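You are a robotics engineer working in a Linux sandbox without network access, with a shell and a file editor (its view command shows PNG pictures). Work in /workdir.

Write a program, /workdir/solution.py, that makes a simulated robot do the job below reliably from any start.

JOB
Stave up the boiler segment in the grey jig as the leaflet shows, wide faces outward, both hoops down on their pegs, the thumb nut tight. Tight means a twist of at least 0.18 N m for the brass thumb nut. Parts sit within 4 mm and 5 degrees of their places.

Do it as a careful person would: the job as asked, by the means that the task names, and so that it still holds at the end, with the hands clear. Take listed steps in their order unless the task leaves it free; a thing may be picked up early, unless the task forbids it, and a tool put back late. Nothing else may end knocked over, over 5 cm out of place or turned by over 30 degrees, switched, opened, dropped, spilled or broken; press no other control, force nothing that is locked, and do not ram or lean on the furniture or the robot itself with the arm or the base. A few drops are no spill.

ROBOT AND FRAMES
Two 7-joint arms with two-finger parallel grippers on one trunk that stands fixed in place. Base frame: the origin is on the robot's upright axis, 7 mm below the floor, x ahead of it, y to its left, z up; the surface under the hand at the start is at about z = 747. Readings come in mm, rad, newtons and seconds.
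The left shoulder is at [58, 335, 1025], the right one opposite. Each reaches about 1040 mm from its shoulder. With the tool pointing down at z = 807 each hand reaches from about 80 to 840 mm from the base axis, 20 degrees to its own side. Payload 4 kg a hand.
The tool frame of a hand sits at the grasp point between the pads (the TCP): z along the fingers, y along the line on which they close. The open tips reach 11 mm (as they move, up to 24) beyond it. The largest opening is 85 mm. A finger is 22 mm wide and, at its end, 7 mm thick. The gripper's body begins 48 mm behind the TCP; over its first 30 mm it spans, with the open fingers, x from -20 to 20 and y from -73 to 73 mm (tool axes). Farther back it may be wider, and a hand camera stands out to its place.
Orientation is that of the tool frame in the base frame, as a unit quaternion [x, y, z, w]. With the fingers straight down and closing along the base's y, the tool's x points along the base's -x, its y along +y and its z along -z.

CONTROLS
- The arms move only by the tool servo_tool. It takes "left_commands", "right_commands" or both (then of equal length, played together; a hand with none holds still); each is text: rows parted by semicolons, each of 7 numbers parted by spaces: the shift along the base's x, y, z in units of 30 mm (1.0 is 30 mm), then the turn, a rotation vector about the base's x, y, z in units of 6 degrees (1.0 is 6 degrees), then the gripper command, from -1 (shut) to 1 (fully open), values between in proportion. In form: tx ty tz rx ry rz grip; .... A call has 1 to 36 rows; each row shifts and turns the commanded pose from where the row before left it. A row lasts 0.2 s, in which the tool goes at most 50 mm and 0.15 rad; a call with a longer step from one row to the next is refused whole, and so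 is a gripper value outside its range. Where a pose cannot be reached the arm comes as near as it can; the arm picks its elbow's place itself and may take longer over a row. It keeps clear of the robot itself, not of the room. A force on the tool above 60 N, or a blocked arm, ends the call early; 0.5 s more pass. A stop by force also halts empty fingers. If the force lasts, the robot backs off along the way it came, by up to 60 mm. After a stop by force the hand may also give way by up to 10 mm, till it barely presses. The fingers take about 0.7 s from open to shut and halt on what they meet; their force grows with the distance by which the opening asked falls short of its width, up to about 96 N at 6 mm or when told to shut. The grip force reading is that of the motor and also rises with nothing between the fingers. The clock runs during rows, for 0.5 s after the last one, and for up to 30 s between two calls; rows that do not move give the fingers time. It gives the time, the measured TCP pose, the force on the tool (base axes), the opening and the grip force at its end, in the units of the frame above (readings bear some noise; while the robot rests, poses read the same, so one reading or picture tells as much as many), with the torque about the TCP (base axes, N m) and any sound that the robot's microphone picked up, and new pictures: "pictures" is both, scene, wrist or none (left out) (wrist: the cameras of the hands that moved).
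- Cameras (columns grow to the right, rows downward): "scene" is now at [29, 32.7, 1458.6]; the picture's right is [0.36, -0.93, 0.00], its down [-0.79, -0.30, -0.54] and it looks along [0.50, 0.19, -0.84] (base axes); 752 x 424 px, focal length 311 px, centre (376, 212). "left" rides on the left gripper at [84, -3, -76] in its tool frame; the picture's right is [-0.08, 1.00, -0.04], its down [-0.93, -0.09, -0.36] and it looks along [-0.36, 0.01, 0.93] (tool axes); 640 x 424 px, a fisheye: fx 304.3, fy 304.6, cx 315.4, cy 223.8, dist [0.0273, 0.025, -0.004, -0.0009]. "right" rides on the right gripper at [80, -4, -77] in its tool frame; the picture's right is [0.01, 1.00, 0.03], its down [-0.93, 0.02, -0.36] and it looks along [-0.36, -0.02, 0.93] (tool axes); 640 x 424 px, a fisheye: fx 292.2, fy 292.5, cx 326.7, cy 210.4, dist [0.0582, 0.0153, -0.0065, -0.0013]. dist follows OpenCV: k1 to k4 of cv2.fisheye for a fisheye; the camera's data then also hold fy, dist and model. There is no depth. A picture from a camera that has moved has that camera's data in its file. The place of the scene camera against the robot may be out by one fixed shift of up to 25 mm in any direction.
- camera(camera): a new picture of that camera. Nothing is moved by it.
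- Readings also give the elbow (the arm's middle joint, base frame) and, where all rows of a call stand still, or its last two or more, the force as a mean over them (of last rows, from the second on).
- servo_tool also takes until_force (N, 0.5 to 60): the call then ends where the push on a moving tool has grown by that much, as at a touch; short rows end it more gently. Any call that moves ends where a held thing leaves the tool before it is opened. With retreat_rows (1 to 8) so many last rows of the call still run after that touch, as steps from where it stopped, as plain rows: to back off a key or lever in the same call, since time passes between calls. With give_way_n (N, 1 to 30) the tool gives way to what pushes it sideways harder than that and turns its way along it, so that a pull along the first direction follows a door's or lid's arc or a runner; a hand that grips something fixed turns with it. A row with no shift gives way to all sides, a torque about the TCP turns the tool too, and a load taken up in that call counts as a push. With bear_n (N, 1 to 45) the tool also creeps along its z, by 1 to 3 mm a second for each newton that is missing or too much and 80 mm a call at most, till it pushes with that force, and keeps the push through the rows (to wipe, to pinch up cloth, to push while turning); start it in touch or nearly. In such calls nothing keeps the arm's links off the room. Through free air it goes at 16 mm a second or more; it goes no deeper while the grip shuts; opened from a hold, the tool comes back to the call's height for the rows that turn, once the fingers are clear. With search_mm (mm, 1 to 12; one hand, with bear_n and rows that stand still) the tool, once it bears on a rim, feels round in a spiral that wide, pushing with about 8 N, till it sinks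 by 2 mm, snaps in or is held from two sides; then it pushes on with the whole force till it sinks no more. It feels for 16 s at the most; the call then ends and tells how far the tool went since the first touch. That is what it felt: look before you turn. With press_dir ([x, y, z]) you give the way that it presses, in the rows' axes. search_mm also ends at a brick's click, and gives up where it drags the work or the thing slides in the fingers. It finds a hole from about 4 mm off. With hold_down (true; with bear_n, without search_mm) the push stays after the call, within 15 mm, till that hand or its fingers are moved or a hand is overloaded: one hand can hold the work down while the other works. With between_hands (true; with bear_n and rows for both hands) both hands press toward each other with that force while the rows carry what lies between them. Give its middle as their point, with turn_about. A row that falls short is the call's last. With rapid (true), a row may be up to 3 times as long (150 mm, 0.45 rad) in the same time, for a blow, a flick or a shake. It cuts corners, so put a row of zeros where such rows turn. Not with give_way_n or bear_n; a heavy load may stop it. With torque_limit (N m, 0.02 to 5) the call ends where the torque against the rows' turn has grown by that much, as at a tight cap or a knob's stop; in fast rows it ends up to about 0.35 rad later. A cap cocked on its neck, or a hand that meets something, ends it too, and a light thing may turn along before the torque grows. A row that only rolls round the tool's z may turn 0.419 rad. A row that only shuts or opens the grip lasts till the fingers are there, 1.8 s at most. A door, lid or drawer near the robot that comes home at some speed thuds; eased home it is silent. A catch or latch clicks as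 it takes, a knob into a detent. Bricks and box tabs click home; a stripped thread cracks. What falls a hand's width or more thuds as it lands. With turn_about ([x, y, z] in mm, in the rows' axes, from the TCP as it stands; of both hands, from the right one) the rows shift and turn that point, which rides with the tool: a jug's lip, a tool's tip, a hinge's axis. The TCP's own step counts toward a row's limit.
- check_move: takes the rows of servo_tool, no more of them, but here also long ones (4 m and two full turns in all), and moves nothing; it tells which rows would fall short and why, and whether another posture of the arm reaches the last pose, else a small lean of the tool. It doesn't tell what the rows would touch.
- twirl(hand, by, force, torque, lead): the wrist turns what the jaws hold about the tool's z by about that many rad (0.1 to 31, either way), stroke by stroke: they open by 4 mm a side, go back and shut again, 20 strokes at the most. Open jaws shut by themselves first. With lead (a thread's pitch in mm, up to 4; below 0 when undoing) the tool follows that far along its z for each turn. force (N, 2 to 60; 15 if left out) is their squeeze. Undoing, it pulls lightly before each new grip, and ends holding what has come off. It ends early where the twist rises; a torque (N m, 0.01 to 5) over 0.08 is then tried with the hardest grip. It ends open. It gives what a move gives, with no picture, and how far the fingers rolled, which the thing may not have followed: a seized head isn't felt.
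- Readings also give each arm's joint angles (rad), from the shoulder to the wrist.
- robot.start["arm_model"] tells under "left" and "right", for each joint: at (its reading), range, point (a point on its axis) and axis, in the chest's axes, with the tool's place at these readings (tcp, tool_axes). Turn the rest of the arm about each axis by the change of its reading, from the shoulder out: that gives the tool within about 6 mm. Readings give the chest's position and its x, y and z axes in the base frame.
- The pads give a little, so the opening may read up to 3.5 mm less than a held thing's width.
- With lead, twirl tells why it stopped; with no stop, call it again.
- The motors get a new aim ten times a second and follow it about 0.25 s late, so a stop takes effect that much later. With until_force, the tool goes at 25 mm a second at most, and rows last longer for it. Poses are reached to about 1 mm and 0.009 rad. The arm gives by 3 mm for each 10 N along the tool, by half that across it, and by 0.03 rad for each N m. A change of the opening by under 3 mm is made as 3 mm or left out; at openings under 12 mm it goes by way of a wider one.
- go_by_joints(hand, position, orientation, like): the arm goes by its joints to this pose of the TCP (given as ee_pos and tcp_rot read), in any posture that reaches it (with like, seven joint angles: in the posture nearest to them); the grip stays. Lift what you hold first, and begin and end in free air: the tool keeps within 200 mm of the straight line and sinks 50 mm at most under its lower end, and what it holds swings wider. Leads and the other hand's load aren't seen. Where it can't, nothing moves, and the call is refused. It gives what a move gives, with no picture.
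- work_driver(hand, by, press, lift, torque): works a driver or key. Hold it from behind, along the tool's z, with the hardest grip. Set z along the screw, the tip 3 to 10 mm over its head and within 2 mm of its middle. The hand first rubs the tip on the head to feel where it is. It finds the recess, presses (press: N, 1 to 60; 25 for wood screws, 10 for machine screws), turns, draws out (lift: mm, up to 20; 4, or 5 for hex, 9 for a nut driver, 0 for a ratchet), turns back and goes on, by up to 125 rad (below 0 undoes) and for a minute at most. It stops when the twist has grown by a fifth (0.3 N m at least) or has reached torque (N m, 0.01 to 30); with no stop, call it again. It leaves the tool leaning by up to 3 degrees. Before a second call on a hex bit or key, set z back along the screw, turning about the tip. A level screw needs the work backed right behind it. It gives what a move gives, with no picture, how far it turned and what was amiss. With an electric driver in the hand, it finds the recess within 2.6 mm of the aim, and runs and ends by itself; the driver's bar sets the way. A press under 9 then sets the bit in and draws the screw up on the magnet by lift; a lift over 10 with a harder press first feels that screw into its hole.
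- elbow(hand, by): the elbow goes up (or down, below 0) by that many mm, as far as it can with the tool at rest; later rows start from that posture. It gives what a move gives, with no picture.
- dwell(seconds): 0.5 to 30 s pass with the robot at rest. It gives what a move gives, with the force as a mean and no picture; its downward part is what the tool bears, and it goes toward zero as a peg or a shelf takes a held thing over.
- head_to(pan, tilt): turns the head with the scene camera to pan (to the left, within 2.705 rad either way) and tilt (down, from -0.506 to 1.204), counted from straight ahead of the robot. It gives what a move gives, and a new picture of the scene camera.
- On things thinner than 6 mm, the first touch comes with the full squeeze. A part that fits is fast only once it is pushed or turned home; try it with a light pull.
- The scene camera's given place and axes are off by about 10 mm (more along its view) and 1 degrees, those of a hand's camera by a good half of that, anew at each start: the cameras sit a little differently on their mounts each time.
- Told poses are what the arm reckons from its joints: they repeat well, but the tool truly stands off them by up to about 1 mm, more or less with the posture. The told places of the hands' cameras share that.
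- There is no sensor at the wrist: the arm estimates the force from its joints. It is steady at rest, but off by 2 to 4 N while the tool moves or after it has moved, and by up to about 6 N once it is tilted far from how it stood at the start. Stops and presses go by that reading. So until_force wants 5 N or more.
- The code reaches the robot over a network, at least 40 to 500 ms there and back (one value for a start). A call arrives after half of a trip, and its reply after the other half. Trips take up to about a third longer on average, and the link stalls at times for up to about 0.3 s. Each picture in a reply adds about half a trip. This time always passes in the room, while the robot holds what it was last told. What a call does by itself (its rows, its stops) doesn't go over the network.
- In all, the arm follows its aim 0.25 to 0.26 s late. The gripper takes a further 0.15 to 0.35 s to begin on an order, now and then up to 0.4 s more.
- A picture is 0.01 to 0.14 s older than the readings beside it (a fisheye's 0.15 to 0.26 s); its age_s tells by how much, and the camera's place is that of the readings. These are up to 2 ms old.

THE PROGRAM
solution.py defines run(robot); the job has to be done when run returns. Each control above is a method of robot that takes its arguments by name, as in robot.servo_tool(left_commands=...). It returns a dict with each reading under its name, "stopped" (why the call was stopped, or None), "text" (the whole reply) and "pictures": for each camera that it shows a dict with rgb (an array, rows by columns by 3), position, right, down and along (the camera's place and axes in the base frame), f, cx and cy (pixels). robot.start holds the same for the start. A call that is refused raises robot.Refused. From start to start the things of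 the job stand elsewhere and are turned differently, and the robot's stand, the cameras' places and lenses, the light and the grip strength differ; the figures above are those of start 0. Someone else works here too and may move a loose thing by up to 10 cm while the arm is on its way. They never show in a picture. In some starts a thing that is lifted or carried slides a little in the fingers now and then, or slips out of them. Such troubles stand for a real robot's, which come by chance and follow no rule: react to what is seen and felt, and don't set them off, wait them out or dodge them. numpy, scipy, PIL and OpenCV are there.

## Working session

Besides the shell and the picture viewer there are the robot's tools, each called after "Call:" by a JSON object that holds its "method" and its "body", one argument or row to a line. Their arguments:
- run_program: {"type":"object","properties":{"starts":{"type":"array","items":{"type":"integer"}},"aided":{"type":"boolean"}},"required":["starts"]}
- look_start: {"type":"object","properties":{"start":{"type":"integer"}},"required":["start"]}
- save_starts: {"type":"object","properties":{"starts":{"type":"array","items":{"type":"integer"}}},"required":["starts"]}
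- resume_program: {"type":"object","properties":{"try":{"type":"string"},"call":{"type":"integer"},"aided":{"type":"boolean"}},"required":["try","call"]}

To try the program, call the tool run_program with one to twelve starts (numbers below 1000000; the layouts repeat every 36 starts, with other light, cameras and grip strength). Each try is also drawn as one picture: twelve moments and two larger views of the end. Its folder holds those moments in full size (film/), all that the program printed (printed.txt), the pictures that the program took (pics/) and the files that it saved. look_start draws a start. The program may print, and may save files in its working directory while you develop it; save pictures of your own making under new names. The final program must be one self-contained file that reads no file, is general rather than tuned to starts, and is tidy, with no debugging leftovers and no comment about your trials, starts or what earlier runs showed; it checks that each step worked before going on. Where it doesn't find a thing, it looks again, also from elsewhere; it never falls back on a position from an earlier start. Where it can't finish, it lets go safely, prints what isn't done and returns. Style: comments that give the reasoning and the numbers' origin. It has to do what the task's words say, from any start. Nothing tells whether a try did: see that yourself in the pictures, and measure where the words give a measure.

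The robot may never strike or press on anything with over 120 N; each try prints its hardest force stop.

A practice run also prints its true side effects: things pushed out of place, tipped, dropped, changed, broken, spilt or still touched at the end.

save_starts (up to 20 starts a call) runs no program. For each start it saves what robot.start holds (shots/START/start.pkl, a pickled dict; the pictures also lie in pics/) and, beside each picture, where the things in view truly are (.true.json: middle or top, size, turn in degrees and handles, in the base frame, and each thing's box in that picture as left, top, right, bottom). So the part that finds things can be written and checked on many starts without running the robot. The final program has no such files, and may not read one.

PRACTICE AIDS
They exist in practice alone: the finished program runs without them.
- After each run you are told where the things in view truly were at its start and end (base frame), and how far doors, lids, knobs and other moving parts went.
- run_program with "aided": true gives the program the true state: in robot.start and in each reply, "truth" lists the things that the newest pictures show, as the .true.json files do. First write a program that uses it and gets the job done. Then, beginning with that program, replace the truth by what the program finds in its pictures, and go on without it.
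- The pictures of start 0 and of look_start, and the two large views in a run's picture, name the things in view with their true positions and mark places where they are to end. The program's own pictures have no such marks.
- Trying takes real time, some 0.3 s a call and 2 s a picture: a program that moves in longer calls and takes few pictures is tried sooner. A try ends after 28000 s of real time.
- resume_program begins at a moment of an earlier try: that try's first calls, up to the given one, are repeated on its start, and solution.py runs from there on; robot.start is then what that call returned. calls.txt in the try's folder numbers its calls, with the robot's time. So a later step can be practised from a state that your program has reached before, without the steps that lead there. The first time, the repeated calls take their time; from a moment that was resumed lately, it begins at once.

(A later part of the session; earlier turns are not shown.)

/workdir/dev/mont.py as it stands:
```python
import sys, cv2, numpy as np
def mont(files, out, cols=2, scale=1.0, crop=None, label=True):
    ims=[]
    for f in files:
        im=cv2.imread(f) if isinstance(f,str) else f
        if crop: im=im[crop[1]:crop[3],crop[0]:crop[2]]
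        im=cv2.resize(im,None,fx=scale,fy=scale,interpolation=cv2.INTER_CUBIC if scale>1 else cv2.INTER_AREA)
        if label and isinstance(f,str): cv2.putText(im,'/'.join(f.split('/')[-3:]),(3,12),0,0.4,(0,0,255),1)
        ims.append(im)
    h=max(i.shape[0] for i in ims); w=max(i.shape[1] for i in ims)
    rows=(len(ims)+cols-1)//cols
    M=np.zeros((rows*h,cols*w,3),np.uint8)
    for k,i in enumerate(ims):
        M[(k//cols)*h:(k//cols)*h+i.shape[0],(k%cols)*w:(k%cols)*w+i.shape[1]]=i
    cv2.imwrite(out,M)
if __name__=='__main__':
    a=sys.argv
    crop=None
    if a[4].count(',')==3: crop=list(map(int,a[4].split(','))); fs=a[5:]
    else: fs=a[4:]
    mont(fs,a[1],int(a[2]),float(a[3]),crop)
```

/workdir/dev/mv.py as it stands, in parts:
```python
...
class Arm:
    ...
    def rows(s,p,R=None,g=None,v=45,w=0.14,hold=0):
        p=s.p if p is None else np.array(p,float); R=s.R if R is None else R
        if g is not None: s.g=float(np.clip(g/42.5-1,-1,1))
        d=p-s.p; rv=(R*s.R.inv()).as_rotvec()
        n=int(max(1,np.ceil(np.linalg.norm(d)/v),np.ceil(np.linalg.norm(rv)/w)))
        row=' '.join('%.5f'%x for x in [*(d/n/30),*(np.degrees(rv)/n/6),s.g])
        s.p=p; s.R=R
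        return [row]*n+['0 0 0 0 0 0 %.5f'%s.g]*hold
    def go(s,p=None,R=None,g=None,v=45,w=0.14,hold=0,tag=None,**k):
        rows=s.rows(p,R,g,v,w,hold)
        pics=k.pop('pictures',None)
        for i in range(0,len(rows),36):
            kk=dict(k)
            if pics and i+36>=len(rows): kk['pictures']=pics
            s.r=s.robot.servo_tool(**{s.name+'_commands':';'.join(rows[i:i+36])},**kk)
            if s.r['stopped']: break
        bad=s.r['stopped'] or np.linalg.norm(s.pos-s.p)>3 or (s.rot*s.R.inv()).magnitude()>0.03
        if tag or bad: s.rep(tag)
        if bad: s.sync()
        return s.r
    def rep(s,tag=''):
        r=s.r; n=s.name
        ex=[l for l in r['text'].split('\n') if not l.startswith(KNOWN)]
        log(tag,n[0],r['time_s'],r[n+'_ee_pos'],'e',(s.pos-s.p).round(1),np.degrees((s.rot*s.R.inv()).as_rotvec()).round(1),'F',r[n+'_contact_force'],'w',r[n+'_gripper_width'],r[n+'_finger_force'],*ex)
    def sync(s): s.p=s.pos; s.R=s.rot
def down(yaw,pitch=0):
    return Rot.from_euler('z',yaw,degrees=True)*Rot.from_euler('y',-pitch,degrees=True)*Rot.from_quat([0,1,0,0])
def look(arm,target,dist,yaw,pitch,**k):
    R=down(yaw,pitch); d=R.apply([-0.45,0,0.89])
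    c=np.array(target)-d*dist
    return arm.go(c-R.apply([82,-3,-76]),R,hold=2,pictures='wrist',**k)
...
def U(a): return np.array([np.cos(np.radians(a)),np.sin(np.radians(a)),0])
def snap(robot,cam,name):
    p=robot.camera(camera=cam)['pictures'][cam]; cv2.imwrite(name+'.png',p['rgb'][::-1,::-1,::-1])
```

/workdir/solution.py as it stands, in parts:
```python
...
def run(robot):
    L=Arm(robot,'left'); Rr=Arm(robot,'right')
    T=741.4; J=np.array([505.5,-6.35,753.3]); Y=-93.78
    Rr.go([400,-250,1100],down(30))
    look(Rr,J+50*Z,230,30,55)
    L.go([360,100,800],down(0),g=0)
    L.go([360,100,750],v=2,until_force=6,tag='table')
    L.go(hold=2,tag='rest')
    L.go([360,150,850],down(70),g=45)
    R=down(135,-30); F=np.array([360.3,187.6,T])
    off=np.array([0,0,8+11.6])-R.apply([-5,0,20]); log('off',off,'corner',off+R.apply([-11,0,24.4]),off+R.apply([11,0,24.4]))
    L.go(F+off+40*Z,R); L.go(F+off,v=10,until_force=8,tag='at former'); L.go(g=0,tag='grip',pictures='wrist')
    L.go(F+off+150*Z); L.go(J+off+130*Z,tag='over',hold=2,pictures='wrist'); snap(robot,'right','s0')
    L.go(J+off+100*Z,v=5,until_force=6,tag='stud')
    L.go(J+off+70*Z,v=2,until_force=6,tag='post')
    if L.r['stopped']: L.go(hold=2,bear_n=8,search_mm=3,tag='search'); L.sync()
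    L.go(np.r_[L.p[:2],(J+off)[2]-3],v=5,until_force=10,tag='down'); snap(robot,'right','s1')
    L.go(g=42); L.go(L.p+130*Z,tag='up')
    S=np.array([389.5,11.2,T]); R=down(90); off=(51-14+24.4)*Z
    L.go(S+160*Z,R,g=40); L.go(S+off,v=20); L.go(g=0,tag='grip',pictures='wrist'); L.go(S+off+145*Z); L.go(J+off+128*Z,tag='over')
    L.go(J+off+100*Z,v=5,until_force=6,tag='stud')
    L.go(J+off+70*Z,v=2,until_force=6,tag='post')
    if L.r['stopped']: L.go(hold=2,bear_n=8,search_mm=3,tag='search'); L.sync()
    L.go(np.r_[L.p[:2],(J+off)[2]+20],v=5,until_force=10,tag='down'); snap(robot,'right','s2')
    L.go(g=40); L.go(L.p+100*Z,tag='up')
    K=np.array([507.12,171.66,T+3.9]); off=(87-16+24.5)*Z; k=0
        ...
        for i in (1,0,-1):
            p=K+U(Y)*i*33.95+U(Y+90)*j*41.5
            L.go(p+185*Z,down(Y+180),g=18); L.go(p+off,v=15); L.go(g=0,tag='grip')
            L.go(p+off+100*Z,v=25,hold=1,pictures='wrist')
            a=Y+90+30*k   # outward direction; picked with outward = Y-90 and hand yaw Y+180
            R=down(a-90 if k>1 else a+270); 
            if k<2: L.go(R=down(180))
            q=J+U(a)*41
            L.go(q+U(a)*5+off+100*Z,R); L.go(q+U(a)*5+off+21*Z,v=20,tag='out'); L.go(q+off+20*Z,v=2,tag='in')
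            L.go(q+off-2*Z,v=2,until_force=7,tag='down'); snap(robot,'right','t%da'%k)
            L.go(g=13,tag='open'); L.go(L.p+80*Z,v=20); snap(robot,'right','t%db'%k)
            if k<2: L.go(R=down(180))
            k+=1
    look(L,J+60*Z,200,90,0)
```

```bash
cd /workdir; d=$(ls -d runs/* | tail -1); echo $d; cut -c1-420 $d/log.txt; python3 dev/mont.py /tmp/a.png 5 1 130,0,510,424 $d/s?.png $d/t*.png
```

```text
runs/005_start3
None r 5.9 [402.3, -105.2, 915.4] e [  0.3 -42.6  55.9] [-6.4 11.1  0.2] F [-0.3, 2.2, 0.7] w 85.1 0.0 right hand out of reach, approached as far as the arm can: row 6 (row 6: joint 4 at its end (1 is at the shoulder); short by 27.0 mm and 0.087 rad)
table l 12.8 [360.2, 99.3, 764.3] e [ 0.2 -0.7 14.3] [-0.2  0.2  0. ] F [0.1, -0.6, 1.4] w 0.0 36.9 stopped in row 20 (left hand): the force on the tool changed by as much as was asked; the commanded pose now lies on the row's line, as far along as the tool got
rest l 14.0 [360.3, 99.4, 764.3] e [0.1 0.1 0. ] [0. 0. 0.] F [0.0, -0.3, 0.8] w 0.0 36.8
off [-4.00920563  4.00920563 39.42050808] corner [-2.1185997   2.1185997  12.78948822] [ 11.35359389 -11.35359389  23.78948822]
None l 19.1 [357.4, 183.6, 826.7] e [ 1.1 -8.   5.9] [  6.    1.6 -12.1] F [1.6, -1.5, 0.2] w 44.8 0.0 left hand out of reach, approached as far as the arm can: row 8 (row 8: joint 4 at its end (1 is at the shoulder); short by 4.0 mm and 0.087 rad)
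at former l 23.8 [359.1, 186.2, 808.7] e [ 2.8 -5.4 27.9] [ 0.1  0.6 -0.2] F [0.1, -0.3, 0.3] w 44.8 0.1 left hand out of reach, approached as far as the arm can: row 3 (row 3: joint 4 at its end (1 is at the shoulder); short by 10.0 mm and 0.0 rad)
grip l 25.2 [359.1, 186.3, 808.7] e [0.  0.1 0. ] [0. 0. 0.] F [0.2, -0.2, 0.1] w 0.0 36.9
over l 29.1 [502.1, -2.2, 923.4] e [0.6 0.1 0.7] [ 0.1 -0.   0.1] F [1.7, -0.5, -2.1] w 0.0 36.7
stud l 31.2 [501.3, -2.2, 893.8] e [-0.2  0.1  1.1] [ 0.1 -0.   0.1] F [2.5, -1.8, 0.9] w 0.0 36.9
post l 32.6 [501.1, -2.2, 893.8] e [-0.4  0.1 31.1] [ 0.  -0.2  0. ] F [1.4, -1.4, -0.5] w 0.0 37.0 stopped in row 3 (left hand): the force on the tool changed by as much as was asked; the commanded pose now lies on the row's line, as far along as the tool got
search l 49.6 [498.8, -1.4, 892.9] e [-2.3  0.8 -0.9] [-0.2 -0.3 -0.1] F [0.6, -0.8, 7.5] w 0.0 36.6 the left tool went since the first touch: [-2.6, 0.9, -1.0]
down l 50.8 [498.6, -0.5, 892.6] e [ -0.2   0.9 102.9] [0.2 0.  0. ] F [-1.9, -2.5, -1.1] w 0.0 37.1 stopped in row 3 (left hand): the force on the tool changed by as much as was asked; the commanded pose now lies on the row's line, as far along as the tool got
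up l 54.0 [498.6, -0.2, 1022.6] e [0.  0.3 0. ] [0. 0. 0.] F [-0.2, -1.9, -0.3] w 42.6 0.1
None l 57.3 [394.4, 5.8, 813.7] e [ 4.9 -5.4 10.9] [-1.9  0.9  1.3] F [8.3, -6.8, 16.9] w 39.5 0.1
grip l 58.9 [395.7, 5.8, 816.0] e [1.3 0.  2.3] [ 0.2 -0.3  0. ] F [8.2, -4.7, 22.7] w 0.0 35.6
None l 60.1 [386.6, 14.5, 892.6] e [ -2.9   3.3 -55.2] [ 1.9 -0.7 -1. ] F [1.2, -1.7, -1.4] w 0.0 36.8 stopped in row 3 (left hand): the held thing left the tool; the commanded pose is now the measured one
over l 61.6 [453.5, 2.5, 921.2] e [-52.    8.8 -21.5] [-0.2 -0.   0.3] F [1.6, -0.7, -2.2] w 0.0 37.0 left hand out of reach, approached as far as the arm can: row 2 (row 2: joint 6, 7 at its end (1 is at the shoulder); short by 13.0 mm and 0.0 rad)
stud l 62.7 [456.5, 1.6, 920.4] e [-49.    8.    5.7] [-0.1 -0.1  0.2] F [1.0, -0.5, -1.2] w 0.0 36.5 left hand out of reach, approached as far as the arm can: row 2 (row 2: joint 6, 7 at its end (1 is at the shoulder); short by 7.0 mm and 0.0 rad)
post l 64.1 [460.0, 1.5, 917.0] e [-45.5   7.8  32.3] [ 0.2 -0.5  0.3] F [1.8, -0.9, -1.2] w 0.0 36.8 left hand out of reach, approached as far as the arm can: row 4 (row 4: joint 6, 7 at its end (1 is at the shoulder); short by 4.0 mm and 0.0 rad)
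down l 68.2 [459.3, 1.1, 835.2] e [-0.7 -0.4  0.5] [0. 0. 0.] F [-0.4, 0.2, 0.9] w 0.0 37.2
None l 69.9 [449.2, 0.7, 832.0] e [-10.8  -0.8  -2.7] [-0.1 -0.4 -0.5] F [-22.0, 4.6, -3.5] w 38.0 0.0
up l 71.3 [458.5, 0.9, 934.6] e [9.3 0.2 2.6] [-0.3  0.2  0.8] F [1.5, -1.0, -0.7] w 39.9 0.1
None l 72.7 [458.4, 3.1, 934.5] e [ -25.8 -136.1    4.2] [-0.4 -0.6  5.2] F [2.0, -1.0, -0.7] w 17.9 0.1 left hand out of reach, approached as far as the arm can: row 1 (row 1: joint 6, 7 at its end (1 is at the shoulder); short by 34.0 mm and 0.035 rad)
None l 74.8 [469.3, 70.4, 887.2] e [-14.9 -68.8  46.4] [-0.   0.   0.5] F [1.3, -1.6, 0.8] w 17.9 0.0 left hand out of reach, approached as far as the arm can: row 7 (row 7: joint 6, 7 at its end (1 is at the shoulder); short by 14.0 mm and 0.0 rad)
grip l 76.0 [469.2, 70.3, 887.4] e [-0.1 -0.1  0.2] [0. 0. 0.] F [1.5, -1.5, 0.8] w 0.0 37.2
None l 76.9 [468.9, 79.9, 895.0] e [-15.3 -59.3 -45.8] [-0.1 -0.1 -0. ] F [0.5, -2.6, -0.4] w 0.0 36.5 left hand out of reach, approached as far as the arm can: row 1 (row 1: joint 6, 7 at its end (1 is at the shoulder); short by 10.0 mm and 0.0 rad)
out l 84.2 [551.8, -9.2, 870.5] e [0.4 0.2 0.7] [-0.3  0.5 -0. ] F [1.0, -0.3, -1.3] w 0.0 36.8
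in l 85.4 [546.8, -8.0, 869.7] e [0.4 1.1 0.9] [-0.2  0.4 -0. ] F [0.7, -0.6, -0.9] w 0.0 36.9
down l 88.3 [547.1, -8.7, 847.6] e [0.7 0.4 0.8] [-0.3  0.5 -0. ] F [-0.1, -0.5, -1.5] w 0.0 36.9
open l 89.8 [547.0, -8.7, 847.6] e [0.6 0.4 0.8] [-0.3  0.5 -0. ] F [0.0, -0.4, -1.4] w 12.9 0.0
None l 97.4 [495.3, 146.1, 930.5] e [  8.9 -26.9   0.2] [ 0.2 -0.4 14.7] F [0.2, -0.9, -1.1] w 17.9 0.0 left hand out of reach, approached as far as the arm can: row 11 (row 11: joint 6, 7 at its end (1 is at the shoulder); short by 13.0 mm and 0.105 rad)
grip l 100.7 [486.6, 172.6, 840.6] e [ 0.2 -0.4 -0.2] [-0.2 -0.  -1.6] F [2.5, -1.7, -1.4] w 8.7 45.7
None l 101.9 [485.8, 172.4, 923.5] e [ -0.6  -0.6 -17.3] [-0.2 -0.  -0.2] F [0.3, -0.7, -1.5] w 0.0 37.3 stopped in row 4 (left hand): the held thing left the tool; the commanded pose is now the measured one
out l 109.7 [546.5, 13.6, 870.1] e [-0.3 -0.4  0.3] [ 0.3  0.2 -0.1] F [1.5, -1.7, -0.9] w 0.0 36.0
in l 111.0 [543.0, 11.0, 869.5] e [ 0.7 -0.8  0.7] [ 0.2  0.1 -0.1] F [1.7, -1.3, 0.8] w 0.0 36.9
down l 113.8 [543.1, 10.7, 847.4] e [ 0.8 -1.1  0.6] [ 0.2  0.1 -0.1] F [0.2, -1.4, -0.8] w 0.0 37.3
open l 115.3 [543.0, 10.7, 847.3] e [ 0.7 -1.1  0.5] [ 0.2  0.1 -0.1] F [0.1, -1.4, -0.8] w 12.9 0.0
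None l 123.7 [496.0, 173.9, 929.8] e [  7.3 -33.   -0.5] [-0.  -0.3 16.1] F [1.1, -2.4, 0.2] w 17.9 0.1 left hand out of reach, approached as far as the arm can: row 11 (row 11: joint 6, 7 at its end (1 is at the shoulder); short by 17.0 mm and 0.14 rad)
grip l 127.2 [488.7, 206.6, 841.1] e [ 0.  -0.3  0.3] [-0.2  0.1 -1.5] F [2.3, -1.0, -2.5] w 9.1 45.6
None l 128.8 [486.7, 205.6, 932.8] e [-2.  -1.3 -8. ] [-0.2  0.1 -0. ] F [-0.9, -0.3, -1.1] w 4.9 43.1 left hand out of reach, approached as far as the arm can: row 4 (row 4: joint 6, 7 at its end (1 is at the shoulder); short by 9.0 mm and 0.0 rad)
None l 129.8 [485.6, 204.5, 932.2] e [-45.5 172.6 -16.6] [ -0.3   0.1 136.1] F [0.3, 0.8, -2.0] w 4.9 42.8 left hand out of reach, approached as far as the arm can: row 1 (row 1: joint 6, 7 at its end (1 is at the shoulder); short by 10.0 mm and 0.14 rad)
out l 132.2 [520.7, 66.1, 882.2] e [-10.4  34.2  12.4] [ 0.1 -0.6  0. ] F [0.2, -1.4, -1.3] w 4.9 42.7 left hand out of reach, approached as far as the arm can: row 9 (row 9: joint 6, 7 at its end (1 is at the shoulder); short by 19.0 mm and 0.0 rad)
in l 134.3 [523.0, 58.0, 877.9] e [-5.3 30.3  9.1] [-0.  -0.   0.7] F [-0.7, 0.2, -2.4] w 4.9 42.7 left hand out of reach, approached as far as the arm can: row 7 (row 7: joint 7 at its end (1 is at the shoulder); short by 4.0 mm and 0.017 rad)
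down l 137.2 [524.8, 45.2, 867.3] e [-3.5 17.5 20.5] [-0.1  0.1 -0. ] F [-0.4, 0.6, 3.5] w 4.9 42.8 stopped in row 11 (left hand): the force on the tool changed by as much as was asked; the commanded pose now lies on the row's line, as far along as the tool got
open l 138.7 [524.8, 45.9, 866.2] e [ 0.   0.7 -1.1] [0. 0. 0.] F [-1.5, -0.1, -0.4] w 12.9 0.0
None l 139.9 [522.7, 46.2, 916.2] e [ -2.1   1.  -31.1] [-0.2 -0.   0.4] F [0.1, 0.2, -0.6] w 12.9 0.1 left hand out of reach, approached as far as the arm can: row 3 (row 3: joint 6, 7 at its end (1 is at the shoulder); short by 10.0 mm and 0.0 rad)
None l 141.5 [521.5, 48.2, 915.8] e [ -4.1 -88.2 -14.5] [-0.3 -0.6 17.3] F [1.2, 0.4, -0.8] w 17.9 0.0 left hand out of reach, approached as far as the arm can: row 1 (row 1: joint 6, 7 at its end (1 is at the shoulder); short by 28.0 mm and 0.087 rad)
None l 143.4 [523.7, 107.5, 865.3] e [ -1.9 -28.9  24.5] [0. 0. 0.] F [-1.1, -0.2, -1.0] w 17.9 0.0 left hand out of reach, approached as far as the arm can: row 6 (row 6: joint 6, 7 at its end (1 is at the shoulder); short by 9.0 mm and 0.0 rad)
grip l 144.7 [523.3, 107.3, 864.8] e [-0.4 -0.2 -0.5] [ 0.1 -0.4  0. ] F [0.1, -0.7, -1.3] w 0.0 37.0
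None l 145.9 [521.8, 121.8, 903.2] e [ -3.8 -14.6 -37.6] [ 0.1 -0.5  0.4] F [-0.4, -1.0, -2.3] w 0.0 36.9 left hand out of reach, approached as far as the arm can: row 3 (row 3: joint 6, 7 at its end (1 is at the shoulder); short by 21.0 mm and 0.0 rad)
None l 146.8 [520.7, 122.5, 903.0] e [ 12.2  83.  -45.8] [ -1.1  -0.6 107.7] F [-0.2, -1.0, -0.7] w 0.0 36.6 left hand out of reach, approached as far as the arm can: row 1 (row 1: joint 6, 7 at its end (1 is at the shoulder); short by 7.0 mm and 0.14 rad)
out l 148.5 [508.8, 39.2, 869.9] e [ 0.3 -0.3  0.1] [0.2 0.  0. ] F [-0.2, -0.3, 0.9] w 0.0 37.0
in l 149.8 [508.4, 34.3, 869.7] e [ 0.2 -0.3  0.9] [ 0.   0.  -0.1] F [0.1, 0.9, -0.4] w 0.0 37.0
down l 152.6 [508.6, 34.1, 847.4] e [ 0.4 -0.5  0.6] [0.1 0.1 0. ] F [1.2, -1.8, 1.0] w 0.0 36.3
open l 154.1 [508.7, 34.1, 847.6] e [ 0.5 -0.5  0.8] [0.1 0.1 0. ] F [1.1, -1.9, 0.9] w 12.9 0.1
None l 156.9 [510.5, 56.3, 927.8] e [ -17.3 -114.    -2.5] [-0.4 -1.  14.8] F [0.0, -1.4, -1.7] w 17.9 0.0 left hand out of reach, approached as far as the arm can: row 1 (row 1: joint 6, 7 at its end (1 is at the shoulder); short by 12.0 mm and 0.035 rad)
None l 158.4 [514.6, 96.6, 896.8] e [-13.2 -73.7  56. ] [ 0.  -0.2  0.4] F [0.0, -0.1, -0.8] w 17.9 0.1 left hand out of reach, approached as far as the arm can: row 4 (row 4: joint 6, 7 at its end (1 is at the shoulder); short by 8.0 mm and 0.0 rad)
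grip l 159.7 [514.5, 96.3, 896.9] e [-0.1 -0.3  0.1] [0. 0. 0.] F [0.0, 0.1, -0.8] w 0.0 37.1
None l 160.6 [514.3, 105.3, 902.8] e [-13.5 -65.  -38. ] [0. 0. 0.] F [-1.8, -0.1, -1.0] w 0.0 36.8 left hand out of reach, approached as far as the arm can: row 1 (row 1: joint 6, 7 at its end (1 is at the shoulder); short by 11.0 mm and 0.0 rad)
None l 161.5 [513.4, 105.4, 902.4] e [ 28.2  70.5 -46.4] [-1.1 -1.3 75.2] F [0.0, -1.0, 0.2] w 0.0 37.0 left hand out of reach, approached as far as the arm can: row 1 (row 1: joint 6, 7 at its end (1 is at the shoulder); short by 8.0 mm and 0.122 rad)
out l 163.1 [485.0, 34.1, 869.9] e [-0.2 -0.8  0.1] [ 0.1 -0.1  0. ] F [1.0, -0.5, -0.5] w 0.0 36.7
in l 164.4 [487.9, 30.0, 868.8] e [ 0.5 -0.4  0. ] [0. 0. 0.] F [0.0, -0.7, -2.1] w 0.0 36.9
down l 167.2 [487.4, 29.7, 846.7] e [ 0.  -0.7 -0.1] [0. 0. 0.] F [-0.8, -0.8, -0.3] w 0.0 36.7
open l 168.7 [487.5, 29.6, 847.0] e [ 0.1 -0.8  0.2] [0. 0. 0.] F [-0.8, -0.8, -0.2] w 12.9 0.1
None l 171.8 [495.9, 73.0, 927.8] e [ -34.2 -131.2   -2.5] [-0.4 -1.2 12.1] F [-0.1, -0.4, -0.2] w 17.9 0.0 left hand out of reach, approached as far as the arm can: row 2 (row 2: joint 6, 7 at its end (1 is at the shoulder); short by 45.0 mm and 0.07 rad)
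None l 172.8 [499.5, 92.8, 915.8] e [ -30.6 -111.4   75. ] [ 0.  -0.2  0.5] F [0.4, -1.7, -0.8] w 17.9 0.1 left hand out of reach, approached as far as the arm can: row 2 (row 2: joint 6, 7 at its end (1 is at the shoulder); short by 6.0 mm and 0.017 rad)
grip l 174.1 [499.4, 92.6, 915.9] e [-0.1 -0.2  0.1] [0.1 0.1 0. ] F [0.3, -1.5, -0.7] w 0.0 36.6
None l 175.0 [500.0, 104.0, 918.0] e [ -30.1 -100.2  -22.8] [0.1 0.1 0.5] F [0.1, -2.4, -1.6] w 0.0 36.4 left hand out of reach, approached as far as the arm can: row 1 (row 1: joint 6, 7 at its end (1 is at the shoulder); short by 13.0 mm and 0.0 rad)
None l 175.9 [499.0, 102.8, 919.0] e [ 31.7  83.6 -29.8] [-0.7 -1.2 42.5] F [0.0, -1.9, 0.3] w 0.0 37.1 left hand out of reach, approached as far as the arm can: row 1 (row 1: joint 6, 7 at its end (1 is at the shoulder); short by 15.0 mm and 0.122 rad)
out l 177.8 [466.8, 19.1, 869.2] e [-0.5 -0.1 -0.6] [0.2 0.  0. ] F [0.5, -0.5, -0.1] w 0.0 36.8
in l 179.0 [471.3, 16.7, 868.5] e [-0.1  0.3 -0.3] [0.1 0.1 0. ] F [-1.7, -2.1, -0.7] w 0.0 36.8
down l 181.8 [471.2, 16.4, 846.3] e [-0.2 -0.  -0.5] [0.2 0.  0. ] F [-1.0, -0.7, 1.1] w 0.0 36.5
open l 183.3 [471.1, 16.3, 846.4] e [-0.3 -0.1 -0.4] [0. 0. 0.] F [-0.8, -0.6, 1.0] w 12.9 0.1
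None l 186.1 [482.8, 5.3, 922.2] e [-19.7  19.6   6.9] [-0.2 -1.   5.6] F [0.6, -0.1, -1.2] w 12.9 0.1 left hand out of reach, approached as far as the arm can: row 1 (row 1: joint 6, 7 at its end (1 is at the shoulder); short by 6.0 mm and 0.017 rad)
```

View /tmp/a.png

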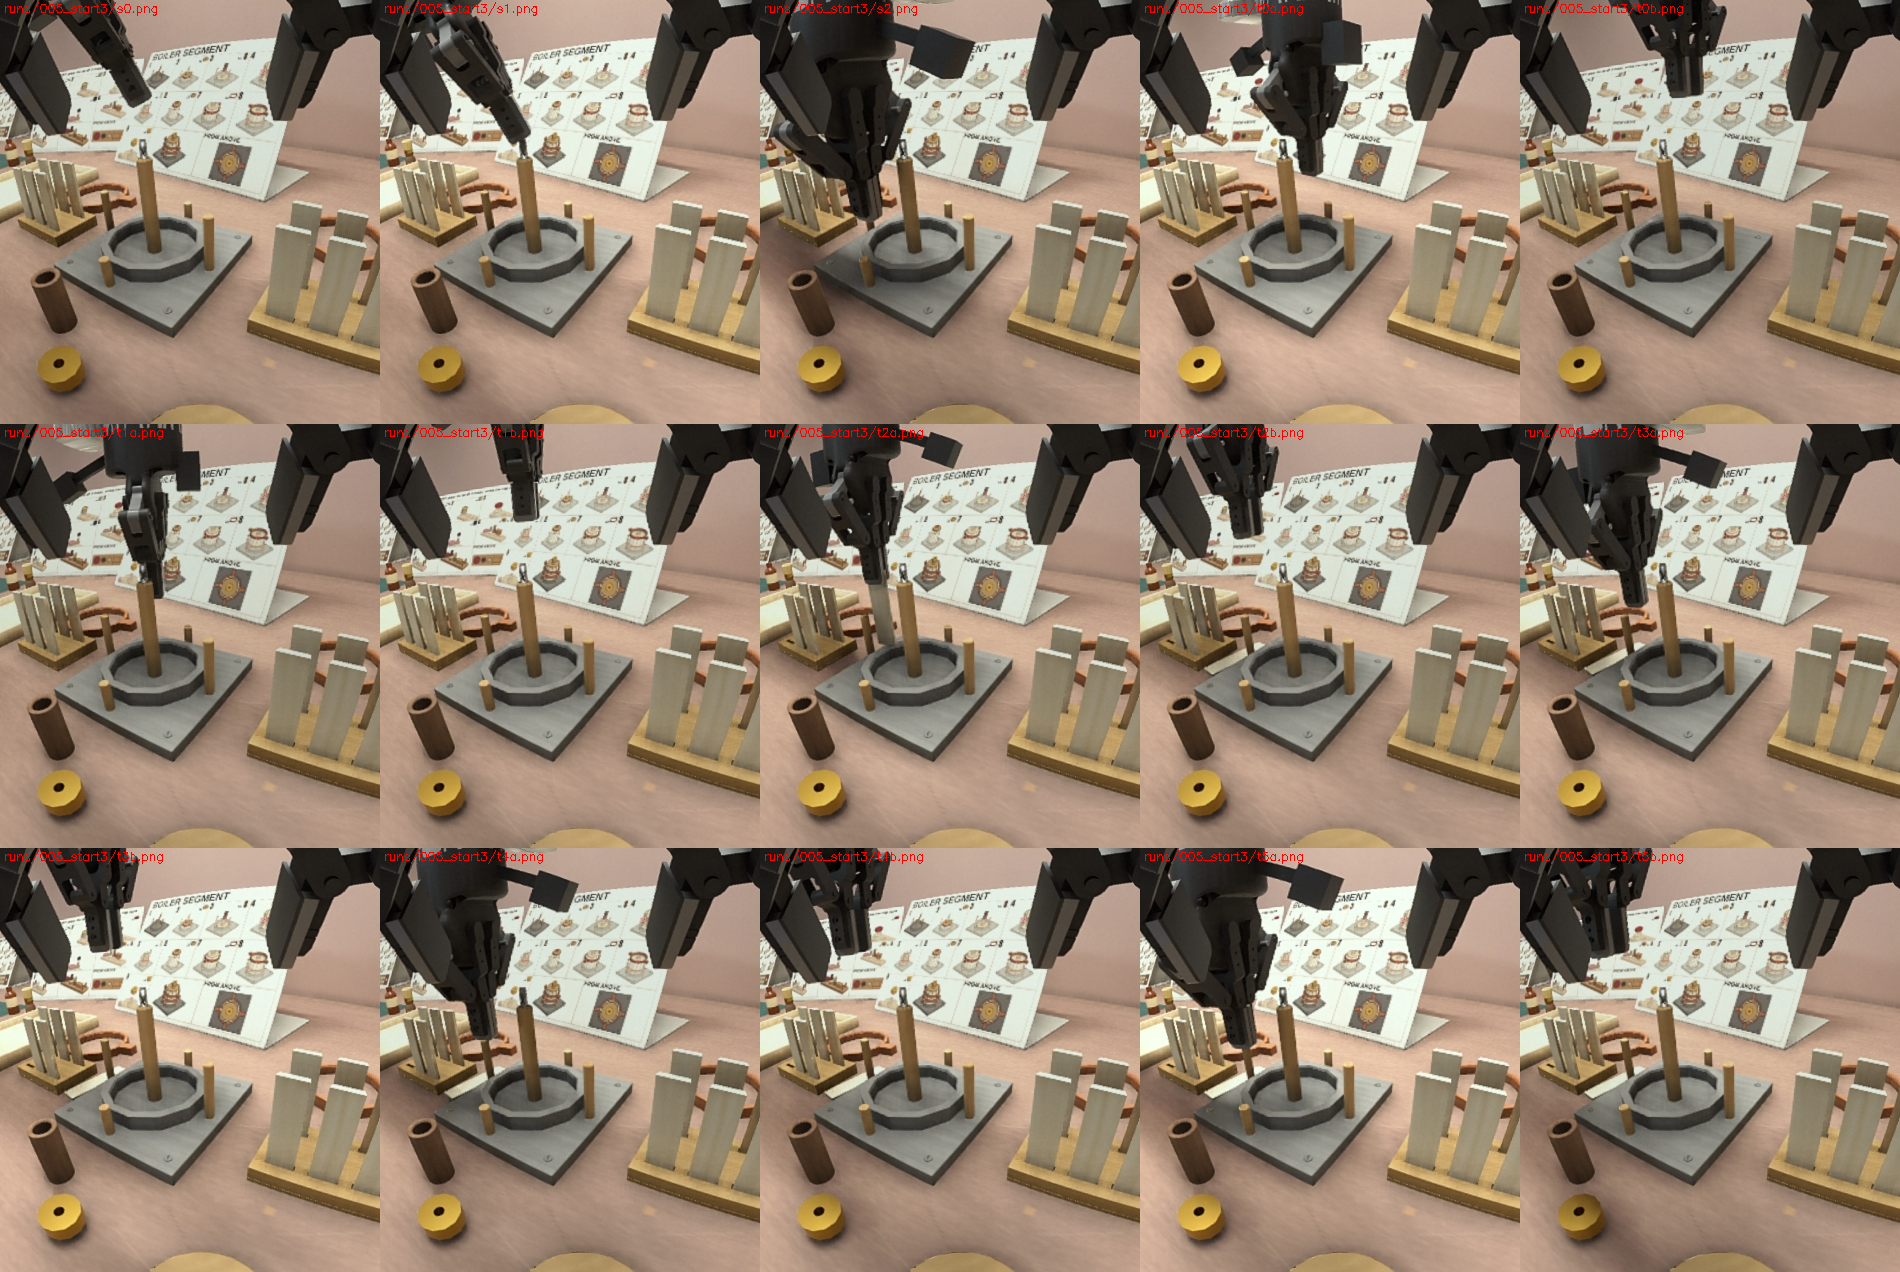

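```bash
cd /workdir; python3 - <<'E'
m=open('dev/mv.py').read()
m2=m.replace("        if bad: s.sync()\n","        if bad: s.sync()\n        if 'out of reach' in s.r['text']: raise SystemError('reach')\n")
m2=m2.replace("ex=[l for l","ex=[l.split('; the commanded')[0].replace('the force on the tool changed by as much as was asked','touch') for l")
open('dev/mv.py','w').write(m2)
s=open('solution.py').read().replace(m,m2)
s=s.replace("look(Rr,J+50*Z,230,30,55)","look(Rr,J+50*Z,250,50,40)").replace("R=down(135,-30)","R=down(45,-30)")
s=s.replace("    L.go([360,100,800],down(0),g=0)\n    L.go([360,100,750],v=2,until_force=6,tag='table')\n    L.go(hold=2,tag='rest')\n","")
s=s.replace(",tag='out'","").replace(",tag='open'","").replace(",tag='up'","")
open('solution.py','w').write(s)
E
```

```text
(no output)
```

Call:
{"method": "run_program", "body": {
  "starts": [3],
  "aided": true
}}

```text
start 3: the program ran to its end; ended at 182 s after 104 calls; force stops 0; side effects: none; picture: runs/006_start3/film.png
truly, at the start (base frame, mm): bossed former middle [362.0, 188.0, 754.0], turned -53.0 degrees; bossed former middle [347.0, -143.0, 754.0], turned 135.0 degrees; long spacer sleeve middle [391.0, 11.0, 767.0], turned -138.0 degrees; bevelled stave middle [490.0, 207.0, 789.0], turned -94.0 degrees; bevelled stave middle [488.0, 173.0, 789.0], turned -94.0 degrees; bevelled stave middle [485.0, 139.0, 789.0], turned -94.0 degrees; bevelled stave middle [531.0, 204.0, 789.0], turned -94.0 degrees; bevelled stave middle [529.0, 170.0, 789.0], turned -94.0 degrees; bevelled stave middle [527.0, 136.0, 789.0], turned -94.0 degrees; bevelled stave middle [467.0, -148.0, 789.0], turned -94.0 degrees; bevelled stave middle [465.0, -182.0, 789.0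], turned -94.0 degrees; bevelled stave middle [462.0, -216.0, 789.0], turned -94.0 degrees; bevelled stave middle [508.0, -151.0, 789.0], turned -94.0 degrees; bevelled stave middle [506.0, -185.0, 789.0], turned -94.0 degrees; bevelled stave middle [504.0, -219.0, 789.0], turned -94.0 degrees; clamping hoop middle [603.0, 179.0, 748.0], turned -86.0 degrees
truly, at the end (base frame, mm): bossed former middle [507.0, -7.0, 767.0], turned -53.0 degrees; bossed former middle [347.0, -143.0, 754.0], turned 135.0 degrees; long spacer sleeve middle [507.0, -6.0, 805.0], turned -130.0 degrees; bevelled stave middle [530.0, 27.0, 798.0], turned 146.0 degrees; bevelled stave middle [544.0, 10.0, 798.0], turned 116.0 degrees; bevelled stave middle [547.0, -12.0, 798.0], turned 83.0 degrees; bevelled stave middle [472.0, 16.0, 798.0], turned -124.0 degrees; bevelled stave middle [490.0, 30.0, 798.0], turned -156.0 degrees; bevelled stave middle [511.0, 36.0, 798.0], turned 175.0 degrees; bevelled stave middle [467.0, -148.0, 789.0], turned -94.0 degrees; bevelled stave middle [465.0, -182.0, 789.0], turned -94.0 degrees; bevelled stave middle [462.0, -216.0, 789.0], turned -94.0 degrees; bevelled stave middle [508.0, -151.0, 789.0], turned -94.0 degrees; bevelled stave middle [506.0, -185.0, 789.0], turned -94.0 degrees; bevelled stave middle [504.0, -219.0, 789.0], turned -94.0 degrees; clamping hoop middle [603.0, 179.0, 748.0], turned -86.0 degrees
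```

```bash
cd /workdir; d=$(ls -d runs/* | tail -1); echo $d; cut -c1-220 $d/log.txt; python3 dev/mont.py /tmp/a.png 5 1.3 190,100,450,400 $d/s?.png $d/t?b.png $d/t5a.png
```

```text
runs/006_start3
off [ 4.00920563  4.00920563 39.42050808] corner [ 2.1185997   2.1185997  12.78948822] [-11.35359389 -11.35359389  23.78948822]
at former l 11.2 [364.3, 191.4, 781.1] e [-0.  -0.2  0.3] [-0.  -0.  -0.1] F [-0.9, -0.6, 0.6] w 45.2 0.0
grip l 13.2 [364.3, 191.8, 781.0] e [-0.   0.2  0.2] [-0.1 -0.   0.1] F [-1.3, -1.1, 1.1] w 28.1 45.3
over l 16.9 [509.6, -2.4, 923.3] e [ 0.1 -0.1  0.6] [ 0.1 -0.1  0. ] F [-0.5, -1.2, -0.9] w 28.1 45.1
stud l 19.1 [509.7, -2.8, 893.0] e [ 0.2 -0.5  0.3] [0.  0.  0.1] F [0.1, 0.0, 1.7] w 28.1 45.2
post l 22.8 [509.8, -2.8, 863.2] e [ 0.3 -0.5  0.5] [ 0.1 -0.1  0. ] F [1.2, -0.2, -0.8] w 28.1 45.4
down l 26.5 [509.9, -2.7, 793.5] e [ 0.4 -0.4  3.8] [0.1 0.  0. ] F [0.0, 1.0, 6.2] w 28.1 45.6
None l 29.9 [509.6, -2.8, 920.4] e [-0.3 -0.1 -3.1] [-0.  -0.2 -0. ] F [0.3, -0.4, -1.3] w 41.4 0.1
None l 33.6 [393.7, 12.0, 811.2] e [4.2 0.8 8.4] [-3.8 -0.1  0.4] F [1.7, 8.5, 17.5] w 41.4 0.0
grip l 35.6 [393.5, 12.0, 810.9] e [-0.2  0.  -0.3] [-0.2  0.2  0.1] F [2.6, 8.7, 17.6] w 24.7 46.0
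None l 37.2 [385.0, 10.9, 939.0] e [-4.5 -0.3 -8.8] [ 3.6  0.2 -0.6] F [1.7, -1.0, -0.6] w 24.7 45.6
over l 38.4 [506.1, -6.6, 942.1] e [ 0.6 -0.2 -0.6] [ 0.1  0.1 -0. ] F [-0.6, -0.4, -0.9] w 24.7 45.6
stud l 39.7 [505.4, -6.1, 938.9] e [-0.1  0.2 24.2] [0. 0. 0.] F [-0.4, -1.1, -0.5] w 24.7 45.8 stopped in row 3 (left hand): touch
post l 41.1 [505.3, -6.1, 938.9] e [-0.2  0.2 54.2] [0. 0. 0.] F [-0.8, -0.8, -0.6] w 24.7 45.6 stopped in row 4 (left hand): touch
search l 44.7 [505.5, -6.8, 921.7] e [  0.2  -0.7 -17.2] [-0.1 -0.2  0.1] F [-0.6, -0.4, 0.7] w 24.7 46.2 the left tool went since the first touch: [0.3, -0.5, -17.0] stopped in row 3 (left hand): it sank and bears again
down l 45.9 [505.4, -7.0, 921.7] e [-0.1 -0.2 87. ] [0. 0. 0.] F [-0.9, 0.2, 0.2] w 24.7 45.8 stopped in row 3 (left hand): touch
grip l 53.5 [484.6, 139.0, 840.6] e [ 0.4 -0.2 -0.2] [-0.3  0.2 -0.1] F [0.0, -1.6, 1.6] w 4.9 42.8
in l 63.8 [545.9, -9.5, 868.4] e [-0.5 -0.4 -0.4] [-0.  -0.2 -0.1] F [2.9, -1.1, -1.5] w 4.9 43.0
down l 67.0 [546.7, -8.6, 849.4] e [0.3 0.5 2.6] [-0.  -0.2 -0.1] F [0.9, -0.7, 0.5] w 4.9 42.5 stopped in row 11 (left hand): touch
grip l 80.0 [486.4, 171.6, 840.7] e [-0.  -1.4 -0.1] [-0.  -0.2  0.3] F [1.2, -0.5, -1.2] w 4.9 42.8
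in l 91.1 [541.8, 10.5, 869.2] e [-0.5 -1.3  0.4] [-0.   0.2  0.2] F [0.9, -0.1, -1.7] w 4.9 42.6
down l 94.0 [542.3, 10.8, 849.7] e [ 0.  -1.   2.9] [0.  0.3 0.3] F [0.3, -0.7, 3.8] w 4.9 42.4
None l 101.3 [542.3, 11.0, 926.4] e [ 0.   0.2 -3.3] [ 0.   0.1 -0.2] F [-0.9, -0.2, 0.4] w 12.9 0.1
grip l 107.6 [488.0, 206.3, 841.1] e [-0.7 -0.6  0.3] [0.  0.2 0.1] F [0.5, -1.6, -1.4] w 4.9 42.4
in l 115.7 [526.9, 26.4, 869.2] e [-1.4 -1.3  0.4] [ 0.2 -0.1 -0. ] F [1.0, -0.6, -1.8] w 4.9 42.8
down l 118.8 [527.0, 27.4, 850.4] e [-1.3 -0.3  3.6] [ 0.2 -0.1  0.1] F [0.4, -1.0, 0.0] w 4.9 42.5 stopped in row 11 (left hand): touch
grip l 128.8 [525.8, 136.1, 841.1] e [ 0.2 -0.3  0.3] [ 0.   0.2 -0. ] F [0.9, -1.5, -0.9] w 4.9 43.1
in l 136.3 [509.0, 34.5, 869.5] e [ 0.8 -0.1  0.7] [-0.1  0.1 -0.1] F [0.7, -1.3, -0.2] w 4.9 42.1
down l 139.1 [508.9, 33.8, 850.6] e [ 0.7 -0.8  3.8] [ 0.   0.2 -0.1] F [-0.4, -1.7, 3.0] w 4.9 41.8
grip l 149.6 [527.8, 170.4, 838.2] e [-0.   0.1 -2.6] [ 0.2  0.1 -0. ] F [0.5, 0.0, -0.2] w 4.9 43.2
None l 153.6 [485.3, 35.4, 945.6] e [ 0.1  0.5 -3.2] [ 0.1 -0.2  0.1] F [-0.3, 1.0, -3.1] w 4.9 42.5
in l 156.3 [487.5, 31.3, 869.5] e [0.1 0.9 0.7] [-0.1 -0.  -0. ] F [0.0, 0.3, -0.3] w 4.9 41.6
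down l 158.3 [487.8, 30.3, 864.3] e [ 0.4 -0.1 17.5] [-0.1 -0.  -0. ] F [-1.2, 0.1, -0.5] w 4.9 42.9 stopped in row 7 (left hand): touch
grip l 167.1 [530.1, 204.2, 840.8] e [0. 0. 0.] [ 0.2  0.1 -0.1] F [0.8, -2.1, -0.1] w 4.9 42.7
in l 173.1 [471.1, 16.5, 869.6] e [-0.3  0.1  0.8] [-0.1  0.1 -0.2] F [0.5, 0.7, -0.3] w 4.9 42.6
down l 176.0 [471.6, 16.6, 850.4] e [0.2 0.2 3.6] [ 0.1  0.1 -0.2] F [-1.3, -0.7, 4.8] w 4.9 42.6
```

View /tmp/a.png

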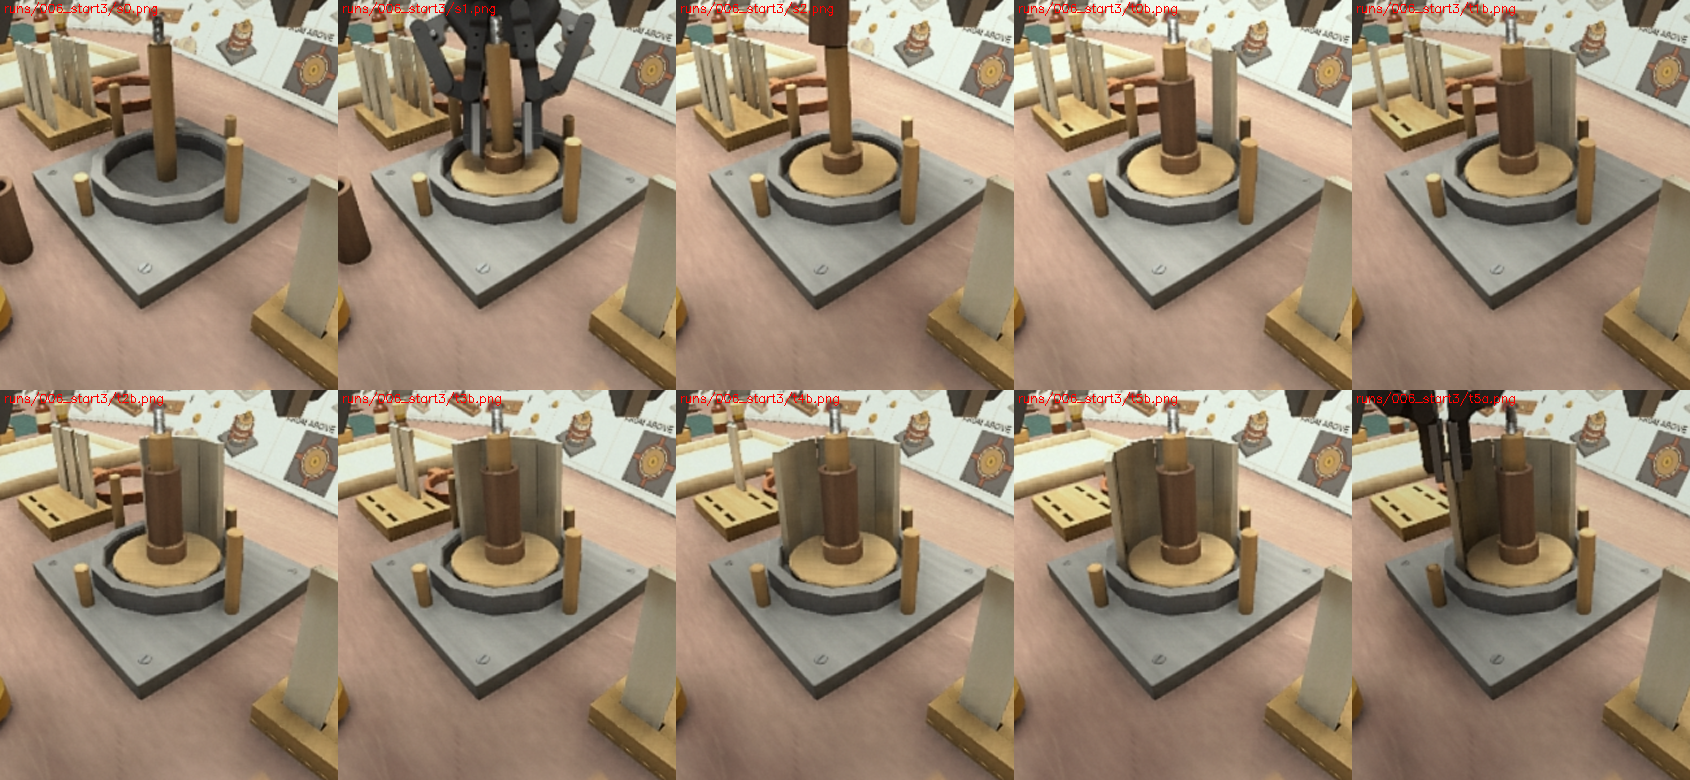

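```bash
cd /workdir; python3 - <<'E'
m=open('dev/mv.py').read()
m=m.replace("bad=s.r['stopped'] or np.linalg.norm(s.pos-s.p)>3 or (s.rot*s.R.inv()).magnitude()>0.03","bad=s.r['stopped'] or 'out of reach' in s.r['text']")
m=m.replace("        if bad: s.sync()\n","        if bad and 'on the row' in s.r['text']: s.p=s.p+s.d*((s.pos-s.p)@s.d)\n        elif bad: s.sync()\n")
m=m.replace("        s.p=p; s.R=R\n","        s.p=p; s.R=R; s.d=d/(np.linalg.norm(d)+1e-9)\n")
open('dev/mv.py','w').write(m)
E
cat dev/mv.py > solution.py; cat >> solution.py <<'E'
def run(robot):
    L=Arm(robot,'left'); Rr=Arm(robot,'right')
    T=741.4; J=np.array([505.5,-6.35,754]); Y=-93.78
    Rr.go(Rr.p+100*Z); Rr.go([300,-480,1100],down(0))
    L.go([500,0,950])
    K=np.array([484.23,-182.81,T+3.9]); off=(87-16+23.3)*Z; k=6
    for j in (-.5,.5):
        for i in (-1,0,1):
            p=K+U(Y)*i*33.95+U(Y+90)*j*41.5
            L.go(p+185*Z,down(Y+180),g=18); L.go(p+off,v=15,hold=1); L.go(g=0)
            L.go(p+off+135*Z,v=25,hold=1,pictures='wrist')
            a=Y+90+30*k
            R=down(a-90)
            q=J+U(a)*40.7
            L.go(q+U(a)*5+off+126*Z,R); L.go(q+U(a)*5+off+21*Z,v=20); L.go(q+off+20*Z,v=2,tag='in')
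            L.go(q+off-3*Z,v=2,until_force=10,tag='down')
            L.go(g=13); L.go(L.p+90*Z,v=20)
            k+=1
    L.go([500,0,950],down(90),g=60)
    L.go(J+U(90)*75+150*Z,hold=2); snap(robot,'left','s0')
    F=np.array([346,-142.3,T]); off=(11.6+1.5+22.7)*Z; R=down(90)
    L.go(F+200*Z,R,g=45); L.go(F+off+10*Z,v=20); L.go(F+off,v=5,until_force=8,tag='at former'); L.go(g=0,tag='grip')
    L.go(F+off+150*Z); L.go(J+off+130*Z,tag='over',hold=2); snap(robot,'left','s1')
    L.go(J+off+100*Z,v=5,until_force=6,tag='stud')
    L.go(J+off+73*Z,v=2,until_force=10,tag='post'); snap(robot,'left','s2')
    L.go(g=42); L.go(L.p+60*Z); L.go(J+U(90)*75+150*Z,hold=2); snap(robot,'left','s3')
    H=np.array([601.6,178.6,T]); hy=-85.84; off=(1.5+23.3)*Z
    p=H+U(hy)*64+off
    L.go(p+170*Z,down(hy+180),g=32); L.go(p+10*Z,v=20); L.go(p,v=5,until_force=8,tag='at hoop'); L.go(g=0,tag='grip'); L.go(p+150*Z,v=25,hold=2); snap(robot,'left','s4')
    a=Y-90; q=J+U(a)*64+off
    L.go(q+130*Z,down(a+180)); L.go(q+95*Z,v=10,hold=1,tag='over'); snap(robot,'left','s5')
    L.go(q+25*Z,v=3,until_force=10,tag='hoop'); snap(robot,'left','s6')
E
```

```text
(no output)
```

Call:
{"method": "resume_program", "body": {
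  "try": "006_start3",
  "call": 104,
  "aided": true
}}

```text
start 3: the program crashed; ended at 293 s after 57 calls; force stops 0; side effects: none; picture: runs/007_start3/film.png
truly, at the start (base frame, mm): bossed former middle [362.0, 188.0, 754.0], turned -53.0 degrees; bossed former middle [347.0, -143.0, 754.0], turned 135.0 degrees; long spacer sleeve middle [391.0, 11.0, 767.0], turned -138.0 degrees; bevelled stave middle [490.0, 207.0, 789.0], turned -94.0 degrees; bevelled stave middle [488.0, 173.0, 789.0], turned -94.0 degrees; bevelled stave middle [485.0, 139.0, 789.0], turned -94.0 degrees; bevelled stave middle [531.0, 204.0, 789.0], turned -94.0 degrees; bevelled stave middle [529.0, 170.0, 789.0], turned -94.0 degrees; bevelled stave middle [527.0, 136.0, 789.0], turned -94.0 degrees; bevelled stave middle [467.0, -148.0, 789.0], turned -94.0 degrees; bevelled stave middle [465.0, -182.0, 789.0], turned -94.0 degrees; bevelled stave middle [462.0, -216.0, 789.0], turned -94.0 degrees; bevelled stave middle [508.0, -151.0, 789.0], turned -94.0 degrees; bevelled stave middle [506.0, -185.0, 789.0], turned -94.0 degrees; bevelled stave middle [504.0, -219.0, 789.0], turned -94.0 degrees; clamping hoop middle [603.0, 179.0, 748.0], turned -86.0 degrees
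truly, at the end (base frame, mm): bossed former middle [347.0, -143.0, 754.0], turned 135.0 degrees; long spacer sleeve middle [507.0, -6.0, 805.0], turned -129.0 degrees; bevelled stave middle [530.0, 28.0, 798.0], turned 146.0 degrees; bevelled stave middle [544.0, 11.0, 798.0], turned 116.0 degrees; bevelled stave middle [548.0, -10.0, 798.0], turned 86.0 degrees; bevelled stave middle [473.0, 17.0, 798.0], turned -124.0 degrees; bevelled stave middle [490.0, 31.0, 798.0], turned -155.0 degrees; bevelled stave middle [510.0, 35.0, 798.0], turned 176.0 degrees; bevelled stave middle [466.0, -3.0, 798.0], turned -95.0 degrees; bevelled stave middle [470.0, -23.0, 798.0], turned -64.0 degrees; bevelled stave middle [485.0, -41.0, 798.0], turned -34.0 degrees; bevelled stave middle [505.0, -47.0, 798.0], turned -3.0 degrees; bevelled stave middle [525.0, -43.0, 798.0], turned 29.0 degrees; bevelled stave middle [542.0, -194.0, 744.0], turned 1.0 degrees; clamping hoop middle [603.0, 179.0, 748.0], turned -86.0 degrees; clamping hoop middle [620.0, -191.0, 748.0], turned -121.0 degrees
Traceback (most recent call last):
  File "solution.py", line 63, in run
    L.go(p+off+135*Z,v=25,hold=1,pictures='wrist')
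    ~~~~^^^^^^^^^^^^^^^^^^^^^^^^^^^^^^^^^^^^^^^^^^
  File "solution.py", line 36, in go
    if 'out of reach' in s.r['text']: raise SystemError('reach')
                                      ^^^^^^^^^^^^^^^^^^^^^^^^^^
SystemError: reach
```

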